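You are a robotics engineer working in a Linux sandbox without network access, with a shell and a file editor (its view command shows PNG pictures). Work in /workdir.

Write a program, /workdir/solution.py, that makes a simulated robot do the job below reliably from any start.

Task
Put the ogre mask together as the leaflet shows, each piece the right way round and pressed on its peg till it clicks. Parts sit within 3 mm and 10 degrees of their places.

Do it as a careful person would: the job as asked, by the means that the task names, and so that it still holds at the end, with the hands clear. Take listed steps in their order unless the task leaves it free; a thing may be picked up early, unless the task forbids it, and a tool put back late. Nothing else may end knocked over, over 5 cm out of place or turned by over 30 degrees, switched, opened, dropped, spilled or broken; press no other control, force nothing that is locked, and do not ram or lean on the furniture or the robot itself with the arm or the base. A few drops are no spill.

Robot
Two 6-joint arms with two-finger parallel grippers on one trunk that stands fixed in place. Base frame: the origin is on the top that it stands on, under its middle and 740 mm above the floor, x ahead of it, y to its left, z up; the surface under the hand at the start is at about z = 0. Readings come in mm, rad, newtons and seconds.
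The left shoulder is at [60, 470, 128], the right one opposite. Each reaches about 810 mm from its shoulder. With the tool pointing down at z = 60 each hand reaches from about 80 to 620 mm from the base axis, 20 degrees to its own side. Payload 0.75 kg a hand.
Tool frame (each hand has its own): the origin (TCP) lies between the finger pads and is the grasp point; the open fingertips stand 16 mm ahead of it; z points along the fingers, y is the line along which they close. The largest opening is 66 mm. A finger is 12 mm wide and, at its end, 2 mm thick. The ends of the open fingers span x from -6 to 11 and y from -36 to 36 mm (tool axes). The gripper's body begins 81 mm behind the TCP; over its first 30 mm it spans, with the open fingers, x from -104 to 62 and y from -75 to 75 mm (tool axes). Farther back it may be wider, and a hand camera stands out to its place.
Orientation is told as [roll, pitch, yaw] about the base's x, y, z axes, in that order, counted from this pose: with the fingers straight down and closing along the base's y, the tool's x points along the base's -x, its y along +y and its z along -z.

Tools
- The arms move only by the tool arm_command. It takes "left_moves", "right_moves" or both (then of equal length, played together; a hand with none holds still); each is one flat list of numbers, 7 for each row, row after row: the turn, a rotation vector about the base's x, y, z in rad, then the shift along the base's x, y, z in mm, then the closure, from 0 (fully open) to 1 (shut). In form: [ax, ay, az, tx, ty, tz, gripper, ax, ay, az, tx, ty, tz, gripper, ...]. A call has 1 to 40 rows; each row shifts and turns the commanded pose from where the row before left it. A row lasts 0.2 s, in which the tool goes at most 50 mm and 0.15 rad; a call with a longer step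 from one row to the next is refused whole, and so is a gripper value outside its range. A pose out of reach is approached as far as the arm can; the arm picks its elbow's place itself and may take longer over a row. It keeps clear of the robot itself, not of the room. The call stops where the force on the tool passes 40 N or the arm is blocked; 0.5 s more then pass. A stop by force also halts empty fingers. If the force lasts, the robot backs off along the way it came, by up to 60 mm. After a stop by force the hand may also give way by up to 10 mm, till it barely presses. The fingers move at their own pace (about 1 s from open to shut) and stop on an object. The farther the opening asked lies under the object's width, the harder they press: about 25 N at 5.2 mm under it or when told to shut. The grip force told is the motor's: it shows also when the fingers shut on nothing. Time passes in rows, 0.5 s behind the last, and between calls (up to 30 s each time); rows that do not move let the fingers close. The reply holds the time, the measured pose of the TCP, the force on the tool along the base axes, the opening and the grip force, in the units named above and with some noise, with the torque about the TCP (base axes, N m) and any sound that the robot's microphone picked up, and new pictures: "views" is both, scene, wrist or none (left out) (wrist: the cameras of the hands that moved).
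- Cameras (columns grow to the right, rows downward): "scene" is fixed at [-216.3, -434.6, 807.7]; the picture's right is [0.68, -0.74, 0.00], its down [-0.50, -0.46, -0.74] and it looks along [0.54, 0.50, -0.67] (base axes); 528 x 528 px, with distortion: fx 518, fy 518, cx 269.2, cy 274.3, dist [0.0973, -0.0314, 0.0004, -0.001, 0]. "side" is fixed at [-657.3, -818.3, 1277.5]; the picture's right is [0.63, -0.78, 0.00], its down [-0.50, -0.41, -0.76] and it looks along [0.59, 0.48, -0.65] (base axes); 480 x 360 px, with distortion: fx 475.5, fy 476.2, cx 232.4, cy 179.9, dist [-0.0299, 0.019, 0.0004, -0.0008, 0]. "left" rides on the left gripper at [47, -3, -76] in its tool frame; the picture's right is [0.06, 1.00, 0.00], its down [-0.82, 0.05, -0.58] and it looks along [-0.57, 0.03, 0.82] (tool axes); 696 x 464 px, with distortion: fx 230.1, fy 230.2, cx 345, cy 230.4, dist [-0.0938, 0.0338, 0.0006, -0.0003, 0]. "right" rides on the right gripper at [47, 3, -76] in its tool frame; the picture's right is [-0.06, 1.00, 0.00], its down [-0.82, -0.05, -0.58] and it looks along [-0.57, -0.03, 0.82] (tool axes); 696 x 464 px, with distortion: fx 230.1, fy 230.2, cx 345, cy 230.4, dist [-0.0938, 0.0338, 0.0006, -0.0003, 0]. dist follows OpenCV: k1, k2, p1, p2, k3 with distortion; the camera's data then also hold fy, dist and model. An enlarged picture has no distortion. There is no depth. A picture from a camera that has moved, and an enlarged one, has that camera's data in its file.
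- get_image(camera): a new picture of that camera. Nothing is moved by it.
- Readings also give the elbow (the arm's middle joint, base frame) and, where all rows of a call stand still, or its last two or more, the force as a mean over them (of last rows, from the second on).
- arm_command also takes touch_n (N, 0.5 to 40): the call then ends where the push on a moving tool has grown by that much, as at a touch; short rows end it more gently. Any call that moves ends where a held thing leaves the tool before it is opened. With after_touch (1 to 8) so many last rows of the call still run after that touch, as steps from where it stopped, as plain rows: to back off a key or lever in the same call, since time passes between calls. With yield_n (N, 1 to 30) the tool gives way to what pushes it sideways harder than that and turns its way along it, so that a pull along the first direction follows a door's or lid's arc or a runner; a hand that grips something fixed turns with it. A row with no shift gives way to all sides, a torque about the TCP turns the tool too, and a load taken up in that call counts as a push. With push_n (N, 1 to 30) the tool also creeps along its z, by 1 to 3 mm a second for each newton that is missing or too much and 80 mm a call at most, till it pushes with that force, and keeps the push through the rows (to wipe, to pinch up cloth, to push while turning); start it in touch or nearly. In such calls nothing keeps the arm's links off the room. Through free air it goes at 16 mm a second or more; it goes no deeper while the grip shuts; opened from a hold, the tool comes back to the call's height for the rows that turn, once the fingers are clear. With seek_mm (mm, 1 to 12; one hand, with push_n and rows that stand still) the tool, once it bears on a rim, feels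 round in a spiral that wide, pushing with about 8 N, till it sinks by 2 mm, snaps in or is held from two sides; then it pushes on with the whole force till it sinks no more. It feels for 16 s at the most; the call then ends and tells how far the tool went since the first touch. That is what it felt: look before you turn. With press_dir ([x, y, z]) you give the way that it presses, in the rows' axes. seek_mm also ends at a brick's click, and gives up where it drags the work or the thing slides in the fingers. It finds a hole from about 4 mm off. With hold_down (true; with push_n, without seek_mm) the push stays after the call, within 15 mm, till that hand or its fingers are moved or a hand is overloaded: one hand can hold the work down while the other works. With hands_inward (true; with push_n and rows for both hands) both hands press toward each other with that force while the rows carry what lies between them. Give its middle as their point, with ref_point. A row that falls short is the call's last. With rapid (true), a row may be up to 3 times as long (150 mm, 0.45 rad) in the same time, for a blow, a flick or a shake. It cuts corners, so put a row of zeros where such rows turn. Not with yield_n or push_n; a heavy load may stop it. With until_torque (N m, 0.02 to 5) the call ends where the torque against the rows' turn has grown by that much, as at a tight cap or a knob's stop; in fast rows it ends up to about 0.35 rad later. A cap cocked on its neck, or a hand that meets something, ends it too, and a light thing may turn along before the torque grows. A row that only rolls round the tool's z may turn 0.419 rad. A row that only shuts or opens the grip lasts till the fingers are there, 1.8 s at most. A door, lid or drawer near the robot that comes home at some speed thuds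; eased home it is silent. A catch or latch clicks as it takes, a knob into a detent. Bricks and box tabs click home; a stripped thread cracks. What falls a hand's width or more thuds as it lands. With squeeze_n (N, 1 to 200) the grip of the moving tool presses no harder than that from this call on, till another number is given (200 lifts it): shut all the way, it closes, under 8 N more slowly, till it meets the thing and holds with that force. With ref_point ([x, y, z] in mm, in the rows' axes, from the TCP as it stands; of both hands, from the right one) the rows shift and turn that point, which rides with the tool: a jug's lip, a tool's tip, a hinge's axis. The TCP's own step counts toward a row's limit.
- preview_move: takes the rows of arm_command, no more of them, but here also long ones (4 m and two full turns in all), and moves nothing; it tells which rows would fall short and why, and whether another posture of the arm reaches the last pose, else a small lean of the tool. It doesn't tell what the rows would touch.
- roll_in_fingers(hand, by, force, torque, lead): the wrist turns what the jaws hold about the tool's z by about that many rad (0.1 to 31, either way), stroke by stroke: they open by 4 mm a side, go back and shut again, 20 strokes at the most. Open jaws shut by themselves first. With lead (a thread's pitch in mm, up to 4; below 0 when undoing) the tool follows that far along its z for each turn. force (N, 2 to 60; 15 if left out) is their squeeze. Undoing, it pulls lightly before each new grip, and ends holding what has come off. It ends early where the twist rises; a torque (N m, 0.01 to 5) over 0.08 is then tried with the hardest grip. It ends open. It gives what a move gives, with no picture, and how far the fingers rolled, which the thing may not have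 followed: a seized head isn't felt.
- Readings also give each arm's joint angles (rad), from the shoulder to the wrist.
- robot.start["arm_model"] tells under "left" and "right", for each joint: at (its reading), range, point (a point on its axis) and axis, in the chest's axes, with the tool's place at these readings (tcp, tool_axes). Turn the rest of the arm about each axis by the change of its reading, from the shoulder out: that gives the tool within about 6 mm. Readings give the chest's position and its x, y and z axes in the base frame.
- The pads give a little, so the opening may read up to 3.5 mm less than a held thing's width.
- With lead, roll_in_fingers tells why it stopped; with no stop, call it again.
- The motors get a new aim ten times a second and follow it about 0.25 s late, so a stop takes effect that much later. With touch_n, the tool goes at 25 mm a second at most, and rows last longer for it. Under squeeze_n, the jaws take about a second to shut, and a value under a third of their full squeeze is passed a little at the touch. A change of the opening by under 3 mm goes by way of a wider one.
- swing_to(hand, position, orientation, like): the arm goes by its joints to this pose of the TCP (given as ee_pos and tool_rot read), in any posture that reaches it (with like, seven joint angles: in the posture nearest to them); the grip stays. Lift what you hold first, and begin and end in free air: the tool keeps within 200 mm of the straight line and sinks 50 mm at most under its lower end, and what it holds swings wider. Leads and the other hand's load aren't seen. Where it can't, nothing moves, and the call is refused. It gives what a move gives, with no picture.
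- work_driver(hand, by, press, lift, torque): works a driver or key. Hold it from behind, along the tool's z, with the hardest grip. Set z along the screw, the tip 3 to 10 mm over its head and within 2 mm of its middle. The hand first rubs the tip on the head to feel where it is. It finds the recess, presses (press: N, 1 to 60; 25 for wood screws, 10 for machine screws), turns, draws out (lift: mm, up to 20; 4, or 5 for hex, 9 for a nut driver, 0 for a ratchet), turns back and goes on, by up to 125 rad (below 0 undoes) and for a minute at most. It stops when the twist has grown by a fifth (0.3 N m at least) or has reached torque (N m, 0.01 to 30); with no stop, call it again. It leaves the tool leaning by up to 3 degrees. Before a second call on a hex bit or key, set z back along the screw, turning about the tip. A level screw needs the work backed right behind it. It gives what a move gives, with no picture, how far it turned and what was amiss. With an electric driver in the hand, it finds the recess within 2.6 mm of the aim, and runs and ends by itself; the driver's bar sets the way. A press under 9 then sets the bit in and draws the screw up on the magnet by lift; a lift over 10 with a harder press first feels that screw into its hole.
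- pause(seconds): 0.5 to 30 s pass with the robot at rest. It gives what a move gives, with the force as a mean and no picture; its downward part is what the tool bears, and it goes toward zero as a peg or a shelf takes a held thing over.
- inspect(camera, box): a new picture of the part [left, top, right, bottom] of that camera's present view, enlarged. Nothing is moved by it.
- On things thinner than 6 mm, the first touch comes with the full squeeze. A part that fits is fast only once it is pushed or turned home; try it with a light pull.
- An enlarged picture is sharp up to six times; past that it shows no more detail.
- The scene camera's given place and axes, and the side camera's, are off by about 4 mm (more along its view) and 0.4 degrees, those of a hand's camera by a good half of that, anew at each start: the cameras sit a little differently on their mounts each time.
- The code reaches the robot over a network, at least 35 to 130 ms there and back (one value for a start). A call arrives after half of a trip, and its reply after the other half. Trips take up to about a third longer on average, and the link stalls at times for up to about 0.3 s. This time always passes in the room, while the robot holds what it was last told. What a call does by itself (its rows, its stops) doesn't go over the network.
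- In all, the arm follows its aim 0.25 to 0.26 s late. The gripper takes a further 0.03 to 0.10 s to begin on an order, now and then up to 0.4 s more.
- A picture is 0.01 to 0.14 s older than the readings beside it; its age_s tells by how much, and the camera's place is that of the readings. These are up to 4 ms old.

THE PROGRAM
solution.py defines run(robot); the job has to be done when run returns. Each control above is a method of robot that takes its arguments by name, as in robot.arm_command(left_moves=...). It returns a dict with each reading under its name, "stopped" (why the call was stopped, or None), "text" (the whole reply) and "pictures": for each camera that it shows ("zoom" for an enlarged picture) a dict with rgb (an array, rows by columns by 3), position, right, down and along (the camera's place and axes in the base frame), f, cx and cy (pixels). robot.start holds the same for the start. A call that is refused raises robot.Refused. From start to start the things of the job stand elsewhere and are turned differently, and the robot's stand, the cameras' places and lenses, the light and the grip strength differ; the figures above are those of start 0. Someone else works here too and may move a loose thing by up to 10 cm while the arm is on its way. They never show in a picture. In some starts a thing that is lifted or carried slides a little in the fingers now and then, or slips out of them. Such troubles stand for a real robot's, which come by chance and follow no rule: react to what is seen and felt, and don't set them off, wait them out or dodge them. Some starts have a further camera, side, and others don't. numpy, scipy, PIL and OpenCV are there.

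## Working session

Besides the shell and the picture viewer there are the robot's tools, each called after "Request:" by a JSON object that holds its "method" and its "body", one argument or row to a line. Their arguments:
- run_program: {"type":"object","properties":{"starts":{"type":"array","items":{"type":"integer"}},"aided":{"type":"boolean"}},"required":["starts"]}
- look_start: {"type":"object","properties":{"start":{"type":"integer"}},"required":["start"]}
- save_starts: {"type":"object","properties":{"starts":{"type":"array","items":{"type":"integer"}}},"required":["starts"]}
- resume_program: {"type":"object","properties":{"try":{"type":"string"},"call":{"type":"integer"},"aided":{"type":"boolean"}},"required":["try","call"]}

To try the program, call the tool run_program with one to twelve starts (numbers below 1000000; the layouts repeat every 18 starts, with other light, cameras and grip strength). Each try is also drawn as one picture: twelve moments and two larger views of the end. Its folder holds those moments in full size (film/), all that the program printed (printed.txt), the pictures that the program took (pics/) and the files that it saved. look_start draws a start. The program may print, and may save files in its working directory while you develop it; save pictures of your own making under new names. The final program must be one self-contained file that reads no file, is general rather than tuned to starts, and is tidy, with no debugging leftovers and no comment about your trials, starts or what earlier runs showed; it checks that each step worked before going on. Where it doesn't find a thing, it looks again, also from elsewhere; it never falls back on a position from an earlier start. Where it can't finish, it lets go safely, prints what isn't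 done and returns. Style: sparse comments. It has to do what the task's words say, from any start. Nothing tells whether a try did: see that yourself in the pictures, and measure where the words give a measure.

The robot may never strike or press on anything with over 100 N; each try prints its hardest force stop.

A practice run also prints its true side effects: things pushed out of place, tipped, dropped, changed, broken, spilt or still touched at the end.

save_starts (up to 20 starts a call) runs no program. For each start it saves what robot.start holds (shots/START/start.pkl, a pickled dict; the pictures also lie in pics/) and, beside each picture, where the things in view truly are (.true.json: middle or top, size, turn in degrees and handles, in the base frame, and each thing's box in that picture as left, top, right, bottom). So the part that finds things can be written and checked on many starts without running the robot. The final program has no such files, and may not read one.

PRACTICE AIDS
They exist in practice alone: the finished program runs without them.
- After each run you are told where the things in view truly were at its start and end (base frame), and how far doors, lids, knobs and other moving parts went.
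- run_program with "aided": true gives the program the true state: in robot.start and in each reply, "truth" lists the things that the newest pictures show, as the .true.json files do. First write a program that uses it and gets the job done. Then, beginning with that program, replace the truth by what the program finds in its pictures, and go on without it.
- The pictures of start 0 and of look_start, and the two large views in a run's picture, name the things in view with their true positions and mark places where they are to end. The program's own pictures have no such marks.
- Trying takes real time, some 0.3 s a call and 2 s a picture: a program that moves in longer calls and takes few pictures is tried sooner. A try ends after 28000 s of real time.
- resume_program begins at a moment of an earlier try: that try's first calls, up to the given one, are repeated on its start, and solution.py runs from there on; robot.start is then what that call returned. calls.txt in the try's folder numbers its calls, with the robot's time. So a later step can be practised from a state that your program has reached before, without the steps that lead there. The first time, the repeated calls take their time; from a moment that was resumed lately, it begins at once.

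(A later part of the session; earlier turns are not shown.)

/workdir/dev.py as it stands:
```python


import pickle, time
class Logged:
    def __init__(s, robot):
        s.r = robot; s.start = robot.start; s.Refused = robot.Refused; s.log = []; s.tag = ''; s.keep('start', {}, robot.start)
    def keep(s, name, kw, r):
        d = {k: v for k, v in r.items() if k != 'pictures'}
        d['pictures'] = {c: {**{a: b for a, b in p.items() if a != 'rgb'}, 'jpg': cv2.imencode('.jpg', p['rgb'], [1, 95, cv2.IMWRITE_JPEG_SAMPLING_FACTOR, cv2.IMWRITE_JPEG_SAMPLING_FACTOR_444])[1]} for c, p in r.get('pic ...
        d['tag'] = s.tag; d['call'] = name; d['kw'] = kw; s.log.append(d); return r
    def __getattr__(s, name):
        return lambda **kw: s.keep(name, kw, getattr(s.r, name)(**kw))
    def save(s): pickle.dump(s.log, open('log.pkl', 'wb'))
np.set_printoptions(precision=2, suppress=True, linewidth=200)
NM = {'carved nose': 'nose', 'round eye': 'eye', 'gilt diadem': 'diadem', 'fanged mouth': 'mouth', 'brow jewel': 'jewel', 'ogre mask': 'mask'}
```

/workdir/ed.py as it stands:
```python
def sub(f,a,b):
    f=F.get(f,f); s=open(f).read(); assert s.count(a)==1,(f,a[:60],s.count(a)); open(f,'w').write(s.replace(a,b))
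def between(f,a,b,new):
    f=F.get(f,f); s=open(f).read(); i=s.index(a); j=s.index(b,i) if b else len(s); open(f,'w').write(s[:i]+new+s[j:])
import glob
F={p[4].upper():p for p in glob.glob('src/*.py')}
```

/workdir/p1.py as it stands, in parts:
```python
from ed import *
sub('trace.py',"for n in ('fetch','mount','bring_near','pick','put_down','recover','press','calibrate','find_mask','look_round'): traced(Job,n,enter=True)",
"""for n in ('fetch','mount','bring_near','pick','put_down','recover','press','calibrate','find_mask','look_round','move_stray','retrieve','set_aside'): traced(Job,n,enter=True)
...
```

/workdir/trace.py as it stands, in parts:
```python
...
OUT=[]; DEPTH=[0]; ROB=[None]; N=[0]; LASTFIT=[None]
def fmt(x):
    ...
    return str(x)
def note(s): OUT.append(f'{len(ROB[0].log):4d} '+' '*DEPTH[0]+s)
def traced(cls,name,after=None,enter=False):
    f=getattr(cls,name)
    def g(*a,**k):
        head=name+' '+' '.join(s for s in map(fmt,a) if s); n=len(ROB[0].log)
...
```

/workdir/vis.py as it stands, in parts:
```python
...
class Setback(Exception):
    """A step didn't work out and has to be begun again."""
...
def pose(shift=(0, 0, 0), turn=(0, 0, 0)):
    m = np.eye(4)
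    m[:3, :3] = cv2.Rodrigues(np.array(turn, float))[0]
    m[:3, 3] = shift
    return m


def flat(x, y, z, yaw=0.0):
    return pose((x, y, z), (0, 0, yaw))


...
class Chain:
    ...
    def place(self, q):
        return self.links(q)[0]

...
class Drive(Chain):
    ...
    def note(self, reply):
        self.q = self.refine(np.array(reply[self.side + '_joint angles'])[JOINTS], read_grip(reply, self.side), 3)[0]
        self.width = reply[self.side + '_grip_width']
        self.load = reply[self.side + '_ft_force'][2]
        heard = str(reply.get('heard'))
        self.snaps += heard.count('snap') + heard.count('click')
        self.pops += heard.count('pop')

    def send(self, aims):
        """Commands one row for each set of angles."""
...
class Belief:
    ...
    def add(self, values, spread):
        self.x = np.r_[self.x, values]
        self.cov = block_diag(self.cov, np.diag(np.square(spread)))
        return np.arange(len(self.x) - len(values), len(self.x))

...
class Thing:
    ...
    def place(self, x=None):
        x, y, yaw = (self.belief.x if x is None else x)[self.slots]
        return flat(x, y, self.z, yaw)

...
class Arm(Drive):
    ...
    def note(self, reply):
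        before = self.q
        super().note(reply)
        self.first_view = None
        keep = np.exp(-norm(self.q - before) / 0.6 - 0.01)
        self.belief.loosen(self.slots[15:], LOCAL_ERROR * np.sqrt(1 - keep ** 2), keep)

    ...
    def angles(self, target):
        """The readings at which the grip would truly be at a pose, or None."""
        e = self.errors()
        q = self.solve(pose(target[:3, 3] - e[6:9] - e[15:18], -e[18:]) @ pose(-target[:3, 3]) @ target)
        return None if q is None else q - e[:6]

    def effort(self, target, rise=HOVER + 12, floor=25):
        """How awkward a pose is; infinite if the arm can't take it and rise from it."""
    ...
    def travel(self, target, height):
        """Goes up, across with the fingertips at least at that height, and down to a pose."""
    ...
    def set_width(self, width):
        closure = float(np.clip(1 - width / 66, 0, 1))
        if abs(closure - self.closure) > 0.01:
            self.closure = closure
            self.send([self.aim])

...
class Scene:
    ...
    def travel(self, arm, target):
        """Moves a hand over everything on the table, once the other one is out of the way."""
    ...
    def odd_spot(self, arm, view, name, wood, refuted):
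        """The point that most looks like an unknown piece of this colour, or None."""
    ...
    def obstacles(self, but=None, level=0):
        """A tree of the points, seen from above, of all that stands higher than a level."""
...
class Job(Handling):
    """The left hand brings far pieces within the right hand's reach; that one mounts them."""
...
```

View /workdir/v/a.png

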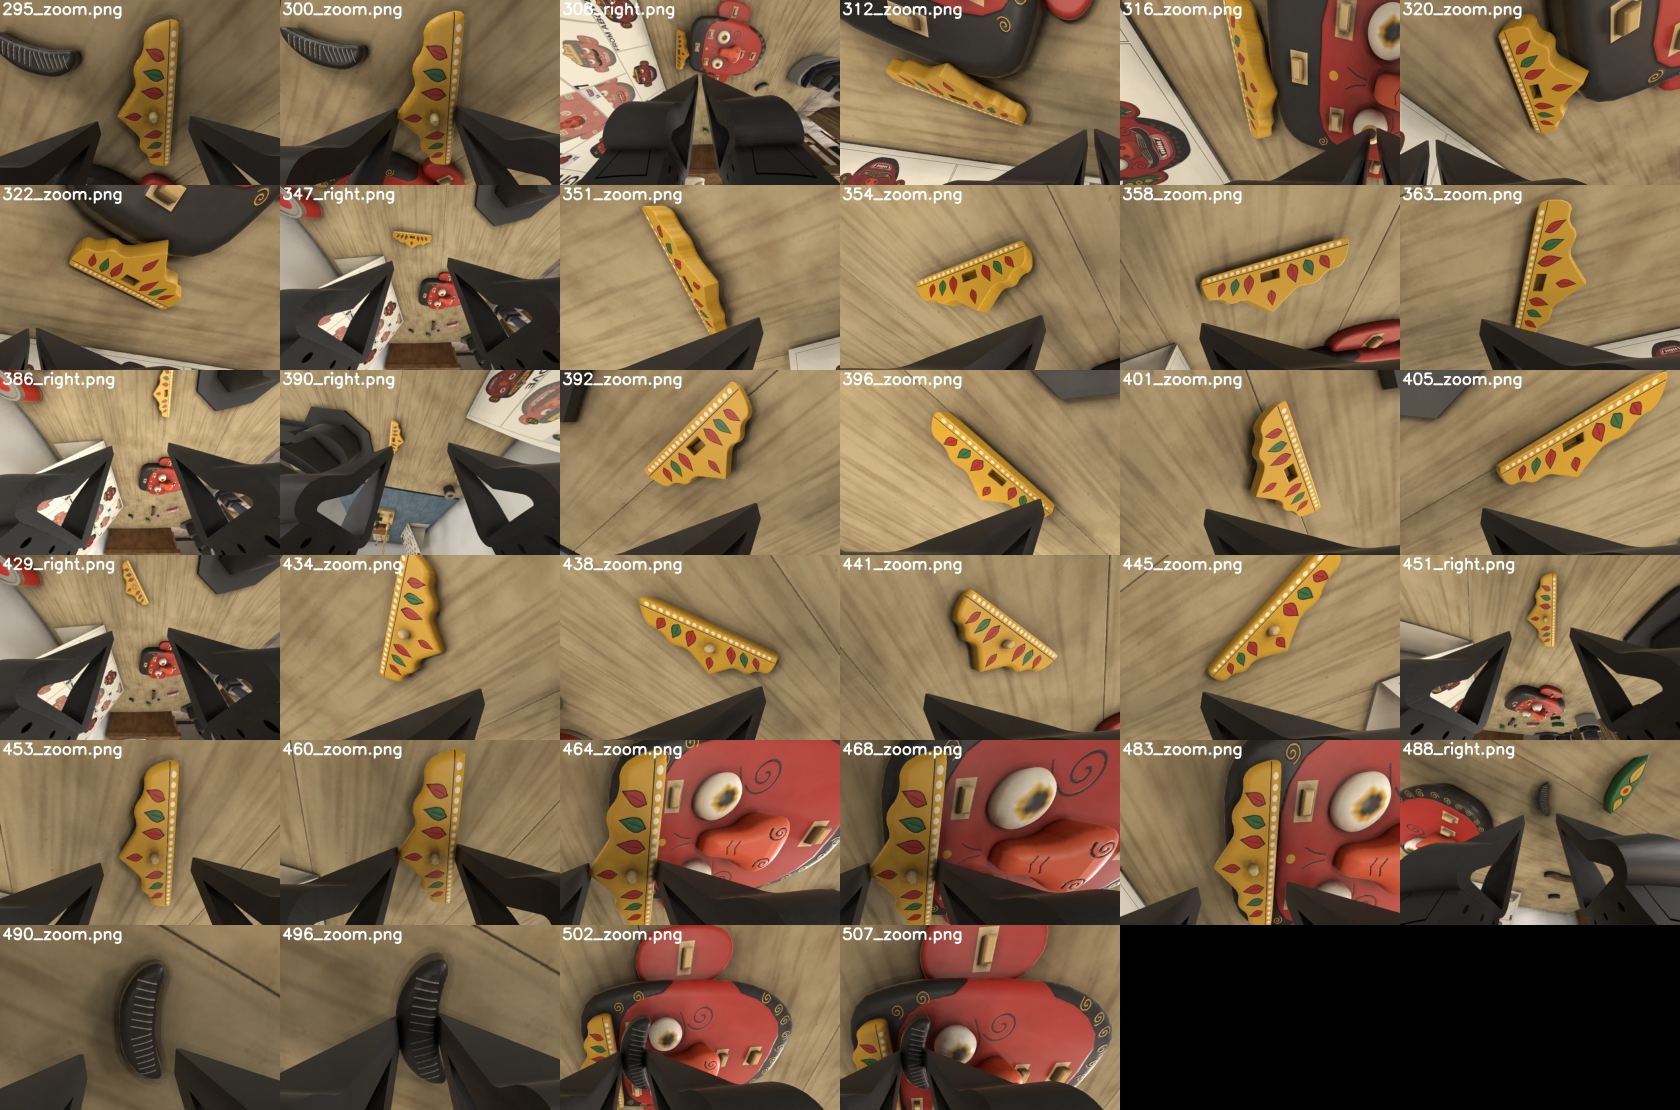

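```bash
cd /workdir
cat > rec.py <<'EOF'
RNG=[None]; DONE=set()
_mount=Job.mount
def mount(s,name,seat,grasp):
    k=len(s.mounted); arm=s.arms['right']
    if RNG[0] is None: RNG[0]=np.random.default_rng(int(abs(ROB[0].start['left_ee_pos'][0]*10+ROB[0].start['right_ee_pos'][1]*1000)))
    r=RNG[0]
    if k in DONE or r.random()>SHARE: DONE.add(k); return _mount(s,name,seat,grasp)
    DONE.add(k)
    for _ in range(300):
        over=r.random()<0.4
        xy=s.mask.place()[:2,3]+r.uniform(-70,70,2) if over else np.array([r.uniform(150,400),r.uniform(-350,60)])
        if not over and s.obstacles().query(xy)[0]<25: continue
        lean=r.uniform(0,1.0) if over else r.uniform(1.1,1.6); a=r.uniform(0,6.28)
        m=pose((*xy,r.uniform(95,110) if over else r.uniform(70,90)),lean*np.array([np.cos(a),np.sin(a),0]))@flat(0,0,0,r.uniform(-3,3))
        if arm.effort(m,30,70)<np.inf and abs(arm.angles(m)[5]-arm.q[5])<2.5: break
    else: return _mount(s,name,seat,grasp)
    note(f'@@ DROP {name} over={over} '+fmt(m)); s.travel(arm,m); arm.set_width(min(66,arm.width+14)); arm.send([arm.aim]*3); arm.set_width(0)
    raise Setback('own drop')
Job.mount=mount
SHARE=0.5
EOF
cat > mk2.sh <<'EOF'
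cd /workdir; cat src/[a-y]_*.py > vis.py; cat src/[a-y]_*.py dev.py trace.py rec.py > solution.py; python3 -c "import solution"
EOF
python3 - <<'EOF'
from ed import *
sub('trace.py',"def note(s): OUT.append(f'{len(ROB[0].log):4d} '+' '*DEPTH[0]+s)","def note(s):\n    OUT.append(f'{len(ROB[0].log):4d} '+' '*DEPTH[0]+s)\n    with open('trace.txt','a') as f: f.write(OUT[-1]+'\\n')")
EOF
bash mk2.sh
```

```text
(no output)
```

Request:
{"method": "run_program", "body": {
  "starts": [27,28,29,30],
  "aided": true
}}

```text
start 27: the program ran to its end; ended at 1355 s after 833 calls; force stops 0; side effects: none; picture: runs/024_start27/film.png
truly, at the start (base frame, mm): ogre mask middle [287.0, -114.0, 19.0], turned -83.0 degrees; carved nose middle [363.0, 85.0, 15.0], turned -99.0 degrees; round eye middle [127.0, 44.0, 10.0], turned -70.0 degrees; round eye middle [324.0, 182.0, 10.0], turned -46.0 degrees; gilt diadem middle [452.0, 116.0, 12.0], turned -94.0 degrees; eyebrow middle [194.0, 78.0, 8.0], turned -40.0 degrees; eyebrow middle [156.0, 229.0, 8.0], turned -80.0 degrees; fanged mouth middle [596.0, 214.0, 8.0], turned -145.0 degrees; moustache middle [448.0, 262.0, 8.0], turned -134.0 degrees; ear ornament middle [436.0, 365.0, 10.0], turned 22.0 degrees; ear ornament middle [217.0, 364.0, 10.0], turned -152.0 degrees; brow jewel middle [211.0, 160.0, 8.0], turned -43.0 degrees; leaflet middle [619.0, -124.0, 133.0], turned -99.0 degrees; desk fan speed dial middle [575.0, 714.0, 202.0], turned to 0.0 degrees (shut 0.0, open 120.0); desk fan middle [644.0, 703.0, 355.0], turned -99.0 degrees; desk fan vanes middle [603.0, 710.0, 420.0], turned to 0.0 degrees (shut 0.0, open 180.0)
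truly, at the end (base frame, mm): ogre mask middle [284.0, -116.0, 19.0], turned -84.0 degrees; carved nose middle [285.0, -116.0, 45.0], turned -84.0 degrees; round eye middle [312.0, -147.0, 40.0], turned -95.0 degrees; round eye middle [304.0, -79.0, 40.0], turned -70.0 degrees; gilt diadem middle [379.0, -105.0, 42.0], turned -84.0 degrees; eyebrow middle [237.0, -209.0, 11.0], turned -143.0 degrees; eyebrow middle [343.0, -146.0, 38.0], turned -85.0 degrees; fanged mouth middle [596.0, 214.0, 8.0], turned -145.0 degrees; moustache middle [448.0, 262.0, 8.0], turned -134.0 degrees; ear ornament middle [436.0, 365.0, 10.0], turned 22.0 degrees; ear ornament middle [217.0, 364.0, 10.0], turned -152.0 degrees; brow jewel middle [211.0, 160.0, 8.0], turned -43.0 degrees; enamel tin middle [553.0, -534.0, 26.0], turned -99.0 degrees; enamel tin middle [621.0, -489.0, 26.0], turned -99.0 degrees; leaflet middle [619.0, -124.0, 133.0], turned -99.0 degrees; enamel tin middle [535.0, -642.0, 26.0], turned -99.0 degrees
truly, parts that move: desk fan speed dial turns from 0 (shut) to 120 (open) degrees: 0 at the start, 0 to 0 on the way, 0 at the end; desk fan vanes turns from 0 (shut) to 180 (open) degrees: 0 at the start, 0 to 0 on the way, 0 at the end
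Not done: eyebrow, mouth, moustache, ear ornament, ear ornament, jewel (the arm fell short).
cpu 180 mounted 5 setbacks 10 ['see_piece: the nose is not where it was', 'study: the arm fell short', 'study: the arm fell short', 'study: the arm fell short']

start 28: the program ran to its end; ended at 3585 s after 2018 calls; force stops 0; side effects: none; picture: runs/024_start28/film.png
truly, at the start (base frame, mm): ogre mask middle [286.0, -77.0, 19.0], turned -98.0 degrees; carved nose middle [96.0, 55.0, 15.0], turned -114.0 degrees; round eye middle [351.0, 137.0, 10.0], turned -26.0 degrees; round eye middle [223.0, 210.0, 10.0], turned -172.0 degrees; gilt diadem middle [449.0, 177.0, 12.0], turned 18.0 degrees; eyebrow middle [279.0, 106.0, 8.0], turned -116.0 degrees; eyebrow middle [315.0, 205.0, 8.0], turned -121.0 degrees; fanged mouth middle [68.0, 150.0, 8.0], turned -50.0 degrees; moustache middle [206.0, 320.0, 8.0], turned 61.0 degrees; ear ornament middle [361.0, 307.0, 10.0], turned -114.0 degrees; ear ornament middle [454.0, 351.0, 10.0], turned 137.0 degrees; brow jewel middle [411.0, 250.0, 8.0], turned -17.0 degrees; leaflet middle [601.0, -142.0, 133.0], turned -103.0 degrees; desk fan speed dial middle [575.0, 714.0, 202.0], turned to 0.0 degrees (shut 0.0, open 120.0)
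truly, at the end (base frame, mm): ogre mask middle [285.0, -79.0, 19.0], turned -98.0 degrees; carved nose middle [286.0, -79.0, 45.0], turned -98.0 degrees; round eye middle [304.0, -116.0, 40.0], turned -34.0 degrees; round eye middle [314.0, -48.0, 40.0], turned -180.0 degrees; gilt diadem middle [380.0, -92.0, 42.0], turned -99.0 degrees; eyebrow middle [334.0, -122.0, 38.0], turned -98.0 degrees; eyebrow middle [345.0, -51.0, 38.0], turned -98.0 degrees; fanged mouth middle [212.0, -68.0, 38.0], turned -99.0 degrees; moustache middle [246.0, -73.0, 38.0], turned -101.0 degrees; ear ornament middle [278.0, -169.0, 24.0], turned 82.0 degrees; ear ornament middle [304.0, 10.0, 24.0], turned 82.0 degrees; brow jewel middle [373.0, -92.0, 53.0], turned -53.0 degrees; enamel tin middle [553.0, -534.0, 26.0], turned -99.0 degrees; leaflet middle [601.0, -142.0, 133.0], turned -103.0 degrees; enamel tin middle [621.0, -489.0, 26.0], turned -99.0 degrees; enamel tin middle [535.0, -642.0, 26.0], turned -99.0 degrees
truly, parts that move: desk fan speed dial turns from 0 (shut) to 120 (open) degrees: 0 at the start, 0 to 0 on the way, 0 at the end
The mask is put together.
cpu 487 mounted 11 setbacks 5 ['move_stray: stopped in row 4 (right hand): the held thing left the too', 'study: the arm fell short', 'move_stray: the fallen jewel is out of reach', 'retrieve: the jewel cannot be laid upright']

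start 29: the program ran to its end; ended at 978 s after 581 calls; force stops 0; side effects: none; picture: runs/024_start29/film.png
truly, at the start (base frame, mm): ogre mask middle [255.0, -143.0, 19.0], turned -84.0 degrees; carved nose middle [445.0, 54.0, 15.0], turned -135.0 degrees; round eye middle [158.0, 96.0, 10.0], turned -6.0 degrees; round eye middle [308.0, 287.0, 10.0], turned 108.0 degrees; gilt diadem middle [543.0, 165.0, 12.0], turned -144.0 degrees; eyebrow middle [282.0, 224.0, 8.0], turned -41.0 degrees; eyebrow middle [237.0, 170.0, 8.0], turned 175.0 degrees; fanged mouth middle [463.0, 340.0, 8.0], turned 102.0 degrees; moustache middle [47.0, 188.0, 8.0], turned -9.0 degrees; ear ornament middle [370.0, 197.0, 10.0], turned -105.0 degrees; ear ornament middle [254.0, 353.0, 10.0], turned 67.0 degrees; brow jewel middle [235.0, 259.0, 8.0], turned 111.0 degrees; leaflet middle [583.0, -159.0, 133.0], turned -99.0 degrees
truly, at the end (base frame, mm): ogre mask middle [254.0, -143.0, 19.0], turned -84.0 degrees; carved nose middle [255.0, -142.0, 45.0], turned -83.0 degrees; round eye middle [282.0, -174.0, 40.0], turned -30.0 degrees; round eye middle [275.0, -91.0, 39.0], turned 46.0 degrees; gilt diadem middle [543.0, 165.0, 12.0], turned -144.0 degrees; eyebrow middle [282.0, 224.0, 8.0], turned -41.0 degrees; eyebrow middle [237.0, 170.0, 8.0], turned 175.0 degrees; fanged mouth middle [463.0, 340.0, 8.0], turned 102.0 degrees; moustache middle [47.0, 188.0, 8.0], turned -9.0 degrees; ear ornament middle [370.0, 197.0, 10.0], turned -105.0 degrees; ear ornament middle [254.0, 353.0, 10.0], turned 67.0 degrees; brow jewel middle [235.0, 259.0, 8.0], turned 111.0 degrees; leaflet middle [583.0, -159.0, 133.0], turned -99.0 degrees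; enamel tin middle [518.0, -569.0, 26.0], turned -99.0 degrees; enamel tin middle [586.0, -525.0, 26.0], turned -99.0 degrees; enamel tin middle [500.0, -678.0, 26.0], turned -99.0 degrees
truly, parts that move: desk fan speed dial turns from 0 (shut) to 120 (open) degrees: 0 at the start, 0 to 0 on the way, 0 at the end; desk fan vanes turns from 0 (shut) to 180 (open) degrees: 0 at the start, 0 to 0 on the way, 0 at the end
Not done: eye, diadem, eyebrow, eyebrow, mouth, moustache, ear ornament, ear ornament, jewel (no eye is to be seen).
cpu 151 mounted 2 setbacks 7 ['see_piece: the eye is not where it was', 'find_stray: no eye is to be seen', 'find_stray: no eye is to be seen', 'find_stray: no eye is to be seen']

start 30: the program ran to its end; ended at 5095 s after 3104 calls; force stops 0; side effects: none; picture: runs/024_start30/film.png
truly, at the start (base frame, mm): ogre mask middle [274.0, -128.0, 19.0], turned -89.0 degrees; carved nose middle [362.0, 190.0, 15.0], turned 67.0 degrees; round eye middle [290.0, 264.0, 10.0], turned -10.0 degrees; round eye middle [163.0, 257.0, 10.0], turned -80.0 degrees; gilt diadem middle [400.0, 66.0, 12.0], turned -61.0 degrees; eyebrow middle [460.0, 189.0, 8.0], turned -56.0 degrees; eyebrow middle [169.0, 93.0, 8.0], turned -17.0 degrees; fanged mouth middle [48.0, 137.0, 8.0], turned -154.0 degrees; moustache middle [237.0, 154.0, 8.0], turned 84.0 degrees; ear ornament middle [478.0, 251.0, 10.0], turned -136.0 degrees; ear ornament middle [381.0, 329.0, 10.0], turned 53.0 degrees; brow jewel middle [242.0, 331.0, 8.0], turned -77.0 degrees; leaflet middle [583.0, -159.0, 133.0], turned -99.0 degrees
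truly, at the end (base frame, mm): ogre mask middle [271.0, -133.0, 19.0], turned -88.0 degrees; carved nose middle [272.0, -133.0, 45.0], turned -88.0 degrees; round eye middle [295.0, -98.0, 40.0], turned -15.0 degrees; round eye middle [296.0, -166.0, 40.0], turned 10.0 degrees; gilt diadem middle [367.0, -130.0, 42.0], turned -89.0 degrees; eyebrow middle [325.0, -95.0, 38.0], turned -90.0 degrees; eyebrow middle [327.0, -167.0, 38.0], turned -89.0 degrees; fanged mouth middle [198.0, -135.0, 38.0], turned -88.0 degrees; moustache middle [232.0, -134.0, 38.0], turned -88.0 degrees; ear ornament middle [280.0, -222.0, 24.0], turned 92.0 degrees; ear ornament middle [228.0, 19.0, 10.0], turned -25.0 degrees; brow jewel middle [242.0, 331.0, 8.0], turned -77.0 degrees; leaflet middle [583.0, -159.0, 133.0], turned -99.0 degrees; enamel tin middle [518.0, -569.0, 26.0], turned -99.0 degrees; desk fan speed dial middle [539.0, 679.0, 202.0], turned to 0.0 degrees (shut 0.0, open 120.0); enamel tin middle [500.0, -678.0, 26.0], turned -99.0 degrees
truly, parts that move: desk fan speed dial turns from 0 (shut) to 120 (open) degrees: 0 at the start, 0 to 0 on the way, 0 at the end
Not done: ear ornament, jewel (the ear ornament does not go on its peg).
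cpu 696 mounted 9 setbacks 14 ['retrieve: the eye cannot be laid upright', 'move_stray: stopped in row 11 (right hand): the held thing left the to', 'retrieve: the eye cannot be laid upright', 'retrieve: the eye cannot be laid upright']
```

```bash
cd /workdir; cat > rt.sh <<'EOF'
grep -E "@@|!!|> retrieve|< study|> move_stray|take |\*\*|> mount|odd_spot" runs/$1/trace.txt | grep -v "heard=snap$" | grep -v "heard=snap *$" | grep -v "!! \(retrieve\|find_stray\): the arm" | awk '/take [LR]/ && !/      *take/ {next} {print}' | sed -E 's/  +/ /g' | cut -c1-${2:-210}
EOF
bash rt.sh 024_start27 | head -70
```

```text
 47 !! see_piece: the nose is not where it was
 47 !! pick: the nose is not where it was
 47 !! bring_near: the nose is not where it was
 47 !! fetch: the nose is not where it was
 80 @@ DROP nose over=True <289.7 -55.7 106.7 | 14.6 46.9 -6.9>
 87 > retrieve nose <0.0 0.0 0.0 | 0.0 0.0 0.0>
 89 odd_spot R nose [170. 156. 121.] () -> [224. -92. 38.] [0] 
 97 < study -> <243.7 -88.5 56.1 | 79.9 -140.7 127.5> [8] true [240.0, -89.0, 40.0] yaw 112.0 tilt 162
 97 > move_stray R nose <243.7 -88.5 56.1 | 79.9 -140.7 127.5>
 119 odd_spot R nose [190. 176. 139.] () -> [ 328. -384. 8.] [0] 
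 128 < study -> <323.1 -385.2 -0.3 | -0.7 -0.0 1.5> [9] true [322.0, -381.0, 15.0] yaw 2.0 tilt 0
 140 > mount nose <0.0 0.0 0.0 | 0.0 0.0 0.0> <0.0 2.3 6.0 | 0.0 0.0 0.0>
 173 > mount eye <34.1 26.0 0.0 | 0.0 0.0 0.0> <0.0 0.0 4.2 | 0.0 0.0 154.2>
 231 > mount eye <-34.1 26.0 0.0 | 0.0 0.0 0.0> <0.0 0.0 4.2 | 0.0 0.0 154.2>
 298 > mount diadem <0.0 87.9 0.0 | 0.0 0.0 0.0> <0.0 9.4 5.5 | 0.0 0.0 180.0>
 332 @@ DROP eyebrow over=True <221.6 -169.5 101.0 | -3.1 -3.4 69.0>
 340 > retrieve eyebrow <36.0 57.0 0.0 | 0.0 0.0 0.0>
 342 odd_spot R eyebrow [197. 182. 143.] () -> [ 236. -208. 8.] [0] 
 350 < study -> None [8] true [240.0, -208.0, 11.0] yaw -143.0 tilt 135 [156.0, 229.0, 8.0] yaw -80.0 tilt 0
 352 odd_spot R eyebrow [180. 166. 130.] ([ 236. -208. 8.]) -> None [0] 
 355 odd_spot L eyebrow [180. 159. 122.] ([ 236. -208. 8.]) -> None [0] 
 357 odd_spot L eyebrow [182. 161. 124.] ([ 236. -208. 8.]) -> [56. 0. 8.] [0] 
 360 ** right None heard=None right hand out of reach, approached as far as the arm can: row 3 (row 3: the arm would meet the robot's body; short by 22.0 mm and 0.035 rad)
 360 !! study: the arm fell short
 400 > mount eyebrow <36.0 57.0 0.0 | 0.0 0.0 0.0> <0.0 1.7 7.5 | 0.0 0.0 180.0>
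 469 > retrieve eyebrow <-36.0 57.0 0.0 | 0.0 0.0 0.0>
 472 odd_spot L eyebrow [160. 141. 108.] () -> None [0] 
 474 odd_spot L eyebrow [190. 168. 129.] () -> [52. 20. 8.] [0] 
 478 ** right None heard=None right hand out of reach, approached as far as the arm can: row 3 (row 3: the arm would meet the robot's body; short by 26.0 mm and 0.035 rad)
 478 !! study: the arm fell short
 522 > retrieve eyebrow <-36.0 57.0 0.0 | 0.0 0.0 0.0>
 524 odd_spot L eyebrow [184. 163. 125.] () -> None [0] 
 526 odd_spot L eyebrow [156. 138. 106.] () -> [56. 4. 8.] [0] 
 529 ** right None heard=None right hand out of reach, approached as far as the arm can: row 3 (row 3: the arm would meet the robot's body; short by 27.0 mm and 0.035 rad)
 529 !! study: the arm fell short
 572 > retrieve eyebrow <-36.0 57.0 0.0 | 0.0 0.0 0.0>
 574 odd_spot L eyebrow [170. 150. 115.] () -> None [0] 
 576 odd_spot L eyebrow [203. 180. 139.] () -> [52. 20. 8.] [0] 
 579 ** right None heard=None right hand out of reach, approached as far as the arm can: row 3 (row 3: the arm would meet the robot's body; short by 34.0 mm and 0.052 rad)
 579 !! study: the arm fell short
 622 > retrieve eyebrow <-36.0 57.0 0.0 | 0.0 0.0 0.0>
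 624 odd_spot L eyebrow [175. 154. 118.] () -> None [0] 
 626 odd_spot L eyebrow [179. 158. 121.] () -> [52. 20. 8.] [0] 
 629 ** right None heard=None right hand out of reach, approached as far as the arm can: row 3 (row 3: the arm would meet the robot's body; short by 3.0 mm and 0.0 rad)
 629 !! study: the arm fell short
 672 > retrieve eyebrow <-36.0 57.0 0.0 | 0.0 0.0 0.0>
 674 odd_spot L eyebrow [176. 156. 119.] () -> None [0] 
 676 odd_spot L eyebrow [182. 161. 124.] () -> [56. 4. 8.] [0] 
 679 ** right None heard=None right hand out of reach, approached as far as the arm can: row 3 (row 3: the arm would meet the robot's body; short by 28.0 mm and 0.052 rad)
 679 !! study: the arm fell short
 722 > retrieve eyebrow <-36.0 57.0 0.0 | 0.0 0.0 0.0>
 724 odd_spot L eyebrow [193. 170. 131.] () -> None [0] 
 726 odd_spot L eyebrow [191. 169. 130.] () -> [52. 20. 8.] [0] 
 729 ** right None heard=None right hand out of reach, approached as far as the arm can: row 4 (row 4: the arm would meet the robot's body; short by 29.0 mm and 0.035 rad)
 729 !! study: the arm fell short
 773 > retrieve eyebrow <-36.0 57.0 0.0 | 0.0 0.0 0.0>
 775 odd_spot L eyebrow [193. 171. 131.] () -> None [0] 
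 777 odd_spot L eyebrow [175. 155. 119.] () -> [56. 4. 8.] [0] 
 780 ** right None heard=None right hand out of reach, approached as far as the arm can: row 4 (row 4: the arm would meet the robot's body; short by 32.0 mm and 0.052 rad)
 780 !! study: the arm fell short
 823 > retrieve eyebrow <-36.0 57.0 0.0 | 0.0 0.0 0.0>
 825 odd_spot L eyebrow [172. 152. 116.] () -> None [0] 
 827 odd_spot L eyebrow [165. 145. 112.] () -> [52. 20. 8.] [0] 
 830 ** right None heard=None right hand out of reach, approached as far as the arm can: row 4 (row 4: the arm would meet the robot's body; short by 31.0 mm and 0.052 rad)
 830 !! study: the arm fell short
```

```bash
cd /workdir && bash rt.sh 024_start29 | head -40
```

```text
 87 > mount nose <0.0 0.0 0.0 | 0.0 0.0 0.0> <0.0 2.3 6.0 | 0.0 0.0 180.0>
 117 > mount eye <34.1 26.0 0.0 | 0.0 0.0 0.0> <0.0 0.0 4.2 | 0.0 0.0 154.2>
 151 !! see_piece: the eye is not where it was
 151 !! pick: the eye is not where it was
 151 !! bring_near: the eye is not where it was
 151 !! fetch: the eye is not where it was
 185 @@ DROP eye over=True <294.0 -92.2 102.0 | -29.6 4.6 44.9>
 192 > retrieve eye <-34.1 26.0 0.0 | 0.0 0.0 0.0>
 194 odd_spot R eye [182. 159. 126.] () -> None [0] 
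 196 odd_spot R eye [183. 159. 125.] () -> None [0] 
 200 odd_spot L eye [206. 188. 151.] () -> None [0] 
 202 odd_spot L eye [211. 193. 156.] () -> None [0] 
 204 odd_spot L eye [196. 177. 141.] () -> None [0] 
 206 odd_spot L eye [184. 167. 134.] () -> None [0] 
 208 odd_spot L eye [181. 163. 128.] () -> None [0] 
 212 odd_spot R eye [190. 165. 130.] () -> None [0] 
 214 odd_spot R eye [206. 179. 140.] () -> None [0] 
 217 odd_spot L eye [190. 172.5 138. ] () -> None [0] 
 220 odd_spot R eye [199. 176. 140.] () -> None [0] 
 222 odd_spot R eye [169. 147. 115.] () -> None [0] 
 226 odd_spot L eye [207. 188. 151.] () -> None [0] 
 229 odd_spot L eye [186. 168. 132.] () -> None [0] 
 229 !! find_stray: no eye is to be seen
 229 !! retrieve: no eye is to be seen
 265 > retrieve eye <-34.1 26.0 0.0 | 0.0 0.0 0.0>
 267 odd_spot L eye [204. 185. 149.] () -> None [0] 
 269 odd_spot L eye [211. 193. 156.] () -> None [0] 
 271 odd_spot L eye [189. 170. 135.] () -> None [0] 
 273 odd_spot L eye [193. 175. 140.] () -> None [0] 
 275 odd_spot L eye [182. 164. 129.] () -> None [0] 
 278 odd_spot R eye [194. 169. 132.] () -> None [0] 
 280 odd_spot R eye [177. 154. 120.] () -> None [0] 
 284 odd_spot L eye [193. 175. 140.] () -> None [0] 
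 287 odd_spot R eye [213. 188. 150.] () -> None [0] 
 289 odd_spot R eye [177. 154. 120.] () -> None [0] 
 293 odd_spot L eye [193. 175. 140.] () -> None [0] 
 296 odd_spot L eye [186. 168. 132.] () -> None [0] 
 296 !! find_stray: no eye is to be seen
 296 !! retrieve: no eye is to be seen
 333 > retrieve eye <-34.1 26.0 0.0 | 0.0 0.0 0.0>
```

```bash
cd /workdir && cat > rt.sh <<'EOF'
grep -E "@@|!!|< study|take |\*\*|> mount|odd_spot.*-> \[" runs/$1/trace.txt | grep -v "None heard=snap *$" | grep -v "!! \(retrieve\|fetch\|bring_near\|pick\|mount\|find_stray\)" | awk '/take [LR]/ && !/^ *[0-9]+   take/ {next} {print}' | sed -E 's/  +/ /g; s/> mount ([a-z ]*).*/mount \1/; s/odd_spot (.) [a-z ]*\[[^]]*\] .*->/odd \1/; s/\.[0-9]\b//g' | cut -c1-${2:-170}
EOF
bash rt.sh 024_start28
```

```text
 53 take R nose <93 55 0 | 0 0 -114> (52 9.80) -> None [1] w 51
 55 @@ DROP nose over=True <281 -98 108 | -0 54 152>
 65 odd R [344. -88. 38.] [0] 
 75 < study -> None [10] true [266, -243, 15] yaw 169 tilt 0
 82 odd L [ 268. -232. 8.] [0] 
 91 < study -> <267 -240 0 | 0 -0 168> [9] true [266, -243, 15] yaw 169 tilt 0
 100 take R nose <267 -241 0 | 0 0 168> (52 9.80) -> None [1] w 51
 102 mount nose 
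 156 take R eye <207 41 0 | 0 0 -90> (30 6.50) -> None [1] w 28
 158 mount eye 
 214 take R eye <185 53 0 | 0 0 -90> (30 6.50) -> None [1] w 28
 216 mount eye 
 280 take R diadem <183 53 0 | 0 0 -11> (45 8.75) -> None [1] w 44
 282 @@ DROP diadem over=True <309 -145 107 | 21 19 148>
 291 odd R [ 312. -160. 8.] [0] 
 302 < study -> <301 -172 19 | 21 -3 -70> [11] true [308, -174, 32] yaw -68 tilt 21
 310 take R diadem <301 -172 19 | 21 -3 -70> (45 20) -> None [1] w 44
 312 ** right stopped in row 4 (right hand): the held thing left the tool; the commanded pose is now the measured one heard=None 
 312 !! move_stray: stopped in row 4 (right hand): the held thing left the tool; the commanded pose is now the measured one
 317 odd R [ 320. -180. 8.] [0] 
 330 < study -> <302 -173 20 | 21 -2 -65> [13] true [308, -174, 32] yaw -64 tilt 21
 339 take R diadem <302 -173 20 | 21 -2 -65> (45 20) -> None [1] w 44
 354 odd R [ 316. -388. 8.] [0] 
 368 < study -> <327 -380 -0 | 0 -0 91> [14] true [316, -379, 12] yaw 91 tilt 0
 380 take R diadem <326 -380 0 | 0 0 91> (45 8.75) -> None [1] w 43
 382 mount diadem 
 443 take R eyebrow <220 42 0 | 0 0 -115> (15.60 4.34) -> None [1] w 14
 445 @@ DROP eyebrow over=True <337 -132 104 | 4 4 90>
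 454 odd R [ 272. -200. 8.] [0] 
 467 < study -> <274 -215 7 | -30 -82 70> [13] true [265, -213, 9] yaw 70 tilt 90 [315, 205, 8] yaw -121 tilt 0
 474 take R eyebrow <274 -215 7 | -30 -82 70> (15 20) -> None [1] w 13
 486 odd R [ 320. -376. 8.] [0] 
 499 < study -> <318 -381 7 | -89 12 -9> [13] true [317, -374, 9] yaw -8 tilt 90 [315, 205, 8] yaw -121 tilt 0
 505 take R eyebrow <318 -381 7 | -89 12 -9> (15 20) -> None [1] w 13
 518 odd R [ 332. -396. 8.] [0] 
 533 < study -> <318 -393 -0 | -0 -0 -2> [15] true [316, -393, 8] yaw -3 tilt 0 [315, 205, 8] yaw -121 tilt 0
 543 take R eyebrow <318 -393 0 | 0 0 -3> (15.60 4.34) -> None [1] w 14
 545 mount eyebrow 
 610 take R eyebrow <221 42 0 | 0 0 -120> (15.60 4.34) -> None [1] w 14
 612 @@ DROP eyebrow over=True <334 -25 102 | 9 0 -22>
 625 odd R [ 48. -28. 8.] [0] 
 632 ** right None heard=None right hand out of reach, approached as far as the arm can: row 3 (row 3: the arm would meet the robot's body; short by 30 mm and 0.07 rad)
 632 !! study: the arm fell short
 688 odd L [380. 56. 8.] [0] 
 699 < study -> <388 58 8 | 67 -63 137> [11] true [336, -121, 38] yaw -98 tilt 0 [379, 54, 9] yaw 137 tilt 90
 706 take L eyebrow <388 58 8 | 67 -63 137> (15 20) -> None [1] w 13
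 722 odd R [224. 28. 8.] [0] 
 737 < study -> <220 41 7 | 68 -60 138> [15] true [336, -121, 38] yaw -98 tilt 0 [212, 35, 9] yaw 138 tilt 90
 746 take R eyebrow <220 41 7 | 68 -60 138> (15 20) -> None [1] w 13
 756 ** right None heard=thud 
 758 odd R [ 396. -336. 8.] [0] 
 774 < study -> <387 -335 7 | -71 54 -36> [16] true [336, -121, 38] yaw -98 tilt 0 [390, -329, 9] yaw -37 tilt 90
 782 take R eyebrow <387 -335 7 | -71 54 -36> (15 20) -> None [1] w 13
 799 odd R [ 360. -432. 8.] [0] 
 816 < study -> <367 -431 -0 | 0 -0 11> [17] true [336, -121, 38] yaw -98 tilt 0 [365, -431, 8] yaw 12 tilt 0
 826 take R eyebrow <366 -431 0 | 0 0 11> (15.60 4.34) -> None [1] w 15
 828 mount eyebrow 
 886 take R mouth <148 52 0 | 0 0 -79> (26.50 5.97) -> None [1] w 24
 888 mount mouth 
 944 take R moustache <172 52 0 | 0 0 123> (20.50 5.07) -> None [1] w 19
 946 @@ DROP moustache over=True <329 -57 95 | -4 -2 -86>
 957 odd R [328. -24. 38.] [0] 
 972 < study -> None [15] true [329, 16, 25] yaw 87 tilt 159
 976 odd R [344. 32. 8.] [0] 
 992 < study -> <333 18 32 | 158 -16 -97> [16] true [329, 16, 25] yaw 87 tilt 159
1000 take L moustache <333 18 32 | 158 -16 -97> (20.50 20) -> None [1] w 19
1018 odd R [204. 0. 8.] [0] 
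1033 < study -> <179 49 16 | 75 163 12> [15] true [175, 50, 8] yaw 118 tilt 180
1046 take R moustache <179 49 16 | 75 163 12> (20.50 20) -> None [1] w 19
1061 odd R [ 288. -428. 8.] [0] 
1078 < study -> <288 -428 16 | -4 -179 -94> [17] true [286, -428, 8] yaw -88 tilt 180
1086 take R moustache <288 -428 16 | -4 -179 -94> (20.50 20) -> None [1] w 19
1102 odd R [ 308. -448. 8.] [0] 
1118 < study -> <313 -417 12 | -0 -95 -89> [16] true [303, -417, 13] yaw -90 tilt 90
1127 take R moustache <313 -417 12 | -0 -95 -89> (15.20 20) -> None [1] w 14
1140 odd R [ 352. -400. 8.] [0] 
1157 < study -> <317 -392 0 | -1 -0 178> [17] true [315, -392, 8] yaw 179 tilt 0
1166 take R moustache <317 -392 0 | 0 0 178> (20.50 5.07) -> None [1] w 19
1168 mount moustache 
1235 take R ear ornament <183 54 0 | 0 0 36> (25.40 5.81) -> None [1] w 24
1237 mount ear ornament 
1307 take R ear ornament <184 51 0 | 0 0 -43> (25.40 5.81) -> None [1] w 23
1309 mount ear ornament 
1383 take R jewel <219 41 0 | 0 0 -89> (20 5.00) -> None [1] w 18
1385 @@ DROP jewel over=True <291 -92 96 | -33 1 76>
1420 odd R [ 448. -320. 8.] [0] 
1434 < study -> <453 -314 7 | 41 -37 -141> [14] true [448, -316, 8] yaw 160 tilt 180
1434 !! move_stray: the fallen jewel is out of reach
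1438 odd R [ 448. -316. 8.] [0] 
1455 < study -> <451 -320 6 | -42 -2 24> [17] true [448, -316, 8] yaw 160 tilt 180
1465 take R jewel <451 -320 6 | -42 -2 24> (20 20) -> None [1] w 19
1482 odd R [ 316. -384. 8.] [0] 
1498 < study -> <312 -384 8 | -19 50 -20> [16] true [314, -382, 8] yaw -177 tilt 180
1506 take R jewel <312 -384 8 | -19 50 -20> (20 20) -> None [1] w 19
1520 odd R [ 320. -376. 8.] [0] 
1535 < study -> <322 -375 8 | 5 -54 133> [15] true [316, -376, 8] yaw -98 tilt 180
1541 take R jewel <322 -375 8 | 5 -54 133> (20 20) -> None [1] w 19
1556 odd R [ 316. -372. 8.] [0] 
1571 < study -> <314 -377 8 | -58 24 125> [15] true [314, -374, 8] yaw 172 tilt 156
1579 take R jewel <314 -377 8 | -58 24 125> (20 20) -> None [1] w 19
1592 odd R [ 320. -380. 8.] [0] 
1607 < study -> <322 -384 6 | -32 -34 -32> [15] true [318, -381, 8] yaw -174 tilt 156
1615 take R jewel <322 -384 6 | -32 -34 -32> (20 20) -> None [1] w 19
1628 odd R [ 324. -368. 8.] [0] 
1644 < study -> <322 -375 6 | -55 0 40> [16] true [320, -372, 8] yaw 138 tilt 156
1652 take R jewel <322 -375 6 | -55 0 40> (20 20) -> None [1] w 19
1667 odd R [ 320. -380. 8.] [0] 
1682 < study -> <320 -382 7 | -46 -9 153> [15] true [317, -379, 8] yaw 145 tilt 180
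1690 take R jewel <320 -382 7 | -46 -9 153> (20 20) -> None [1] w 19
1705 odd R [ 320. -372. 8.] [0] 
1720 < study -> <319 -378 7 | -58 3 144> [15] true [317, -375, 8] yaw 128 tilt 156
1728 take R jewel <319 -378 7 | -58 3 144> (20 20) -> None [1] w 18
1741 odd R [ 320. -380. 8.] [0] 
1756 < study -> <322 -379 6 | 3 -24 -79> [15] true [317, -380, 8] yaw 133 tilt 180
1763 take R jewel <322 -379 6 | 3 -24 -79> (20 20) -> None [1] w 18
1778 odd R [ 320. -380. 8.] [0] 
1792 < study -> <323 -380 6 | 9 -45 41> [14] true [317, -380, 8] yaw 30 tilt 156
1800 take R jewel <323 -380 6 | 9 -45 41> (20 20) -> None [1] w 20
1815 odd R [ 324. -376. 8.] [0] 
1831 < study -> <326 -381 7 | -54 -7 -165> [16] true [323, -378, 8] yaw -81 tilt 180
1839 take R jewel <326 -381 7 | -54 -7 -165> (20 20) -> None [1] w 19
1853 odd R [ 320. -376. 8.] [0] 
1868 < study -> <323 -375 9 | 8 -76 23> [15] true [316, -375, 8] yaw -105 tilt 180
1874 take R jewel <323 -375 9 | 8 -76 23> (20 20) -> None [1] w 18
1891 odd R [ 320. -372. 8.] [0] 
1906 < study -> <321 -368 15 | 144 -22 -172> [15] true [319, -372, 8] yaw 167 tilt 156
1915 take R jewel <321 -368 15 | 144 -22 -172> (20 20) -> None [1] w 18
1931 odd R [ 320. -396. 8.] [0] 
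1946 < study -> <322 -396 0 | 8 -13 54> [15] true [318, -397, 8] yaw 9 tilt 0
1954 take R jewel <322 -396 0 | 8 -13 54> (20 20) -> None [1] w 18
1967 odd R [ 320. -380. 8.] [0] 
1982 < study -> <321 -377 -0 | 7 2 -30> [15] true [318, -378, 8] yaw -105 tilt 0
1991 take R jewel <321 -378 0 | 0 0 -150> (20 5.00) -> None [1] w 18
1993 mount jewel 
```

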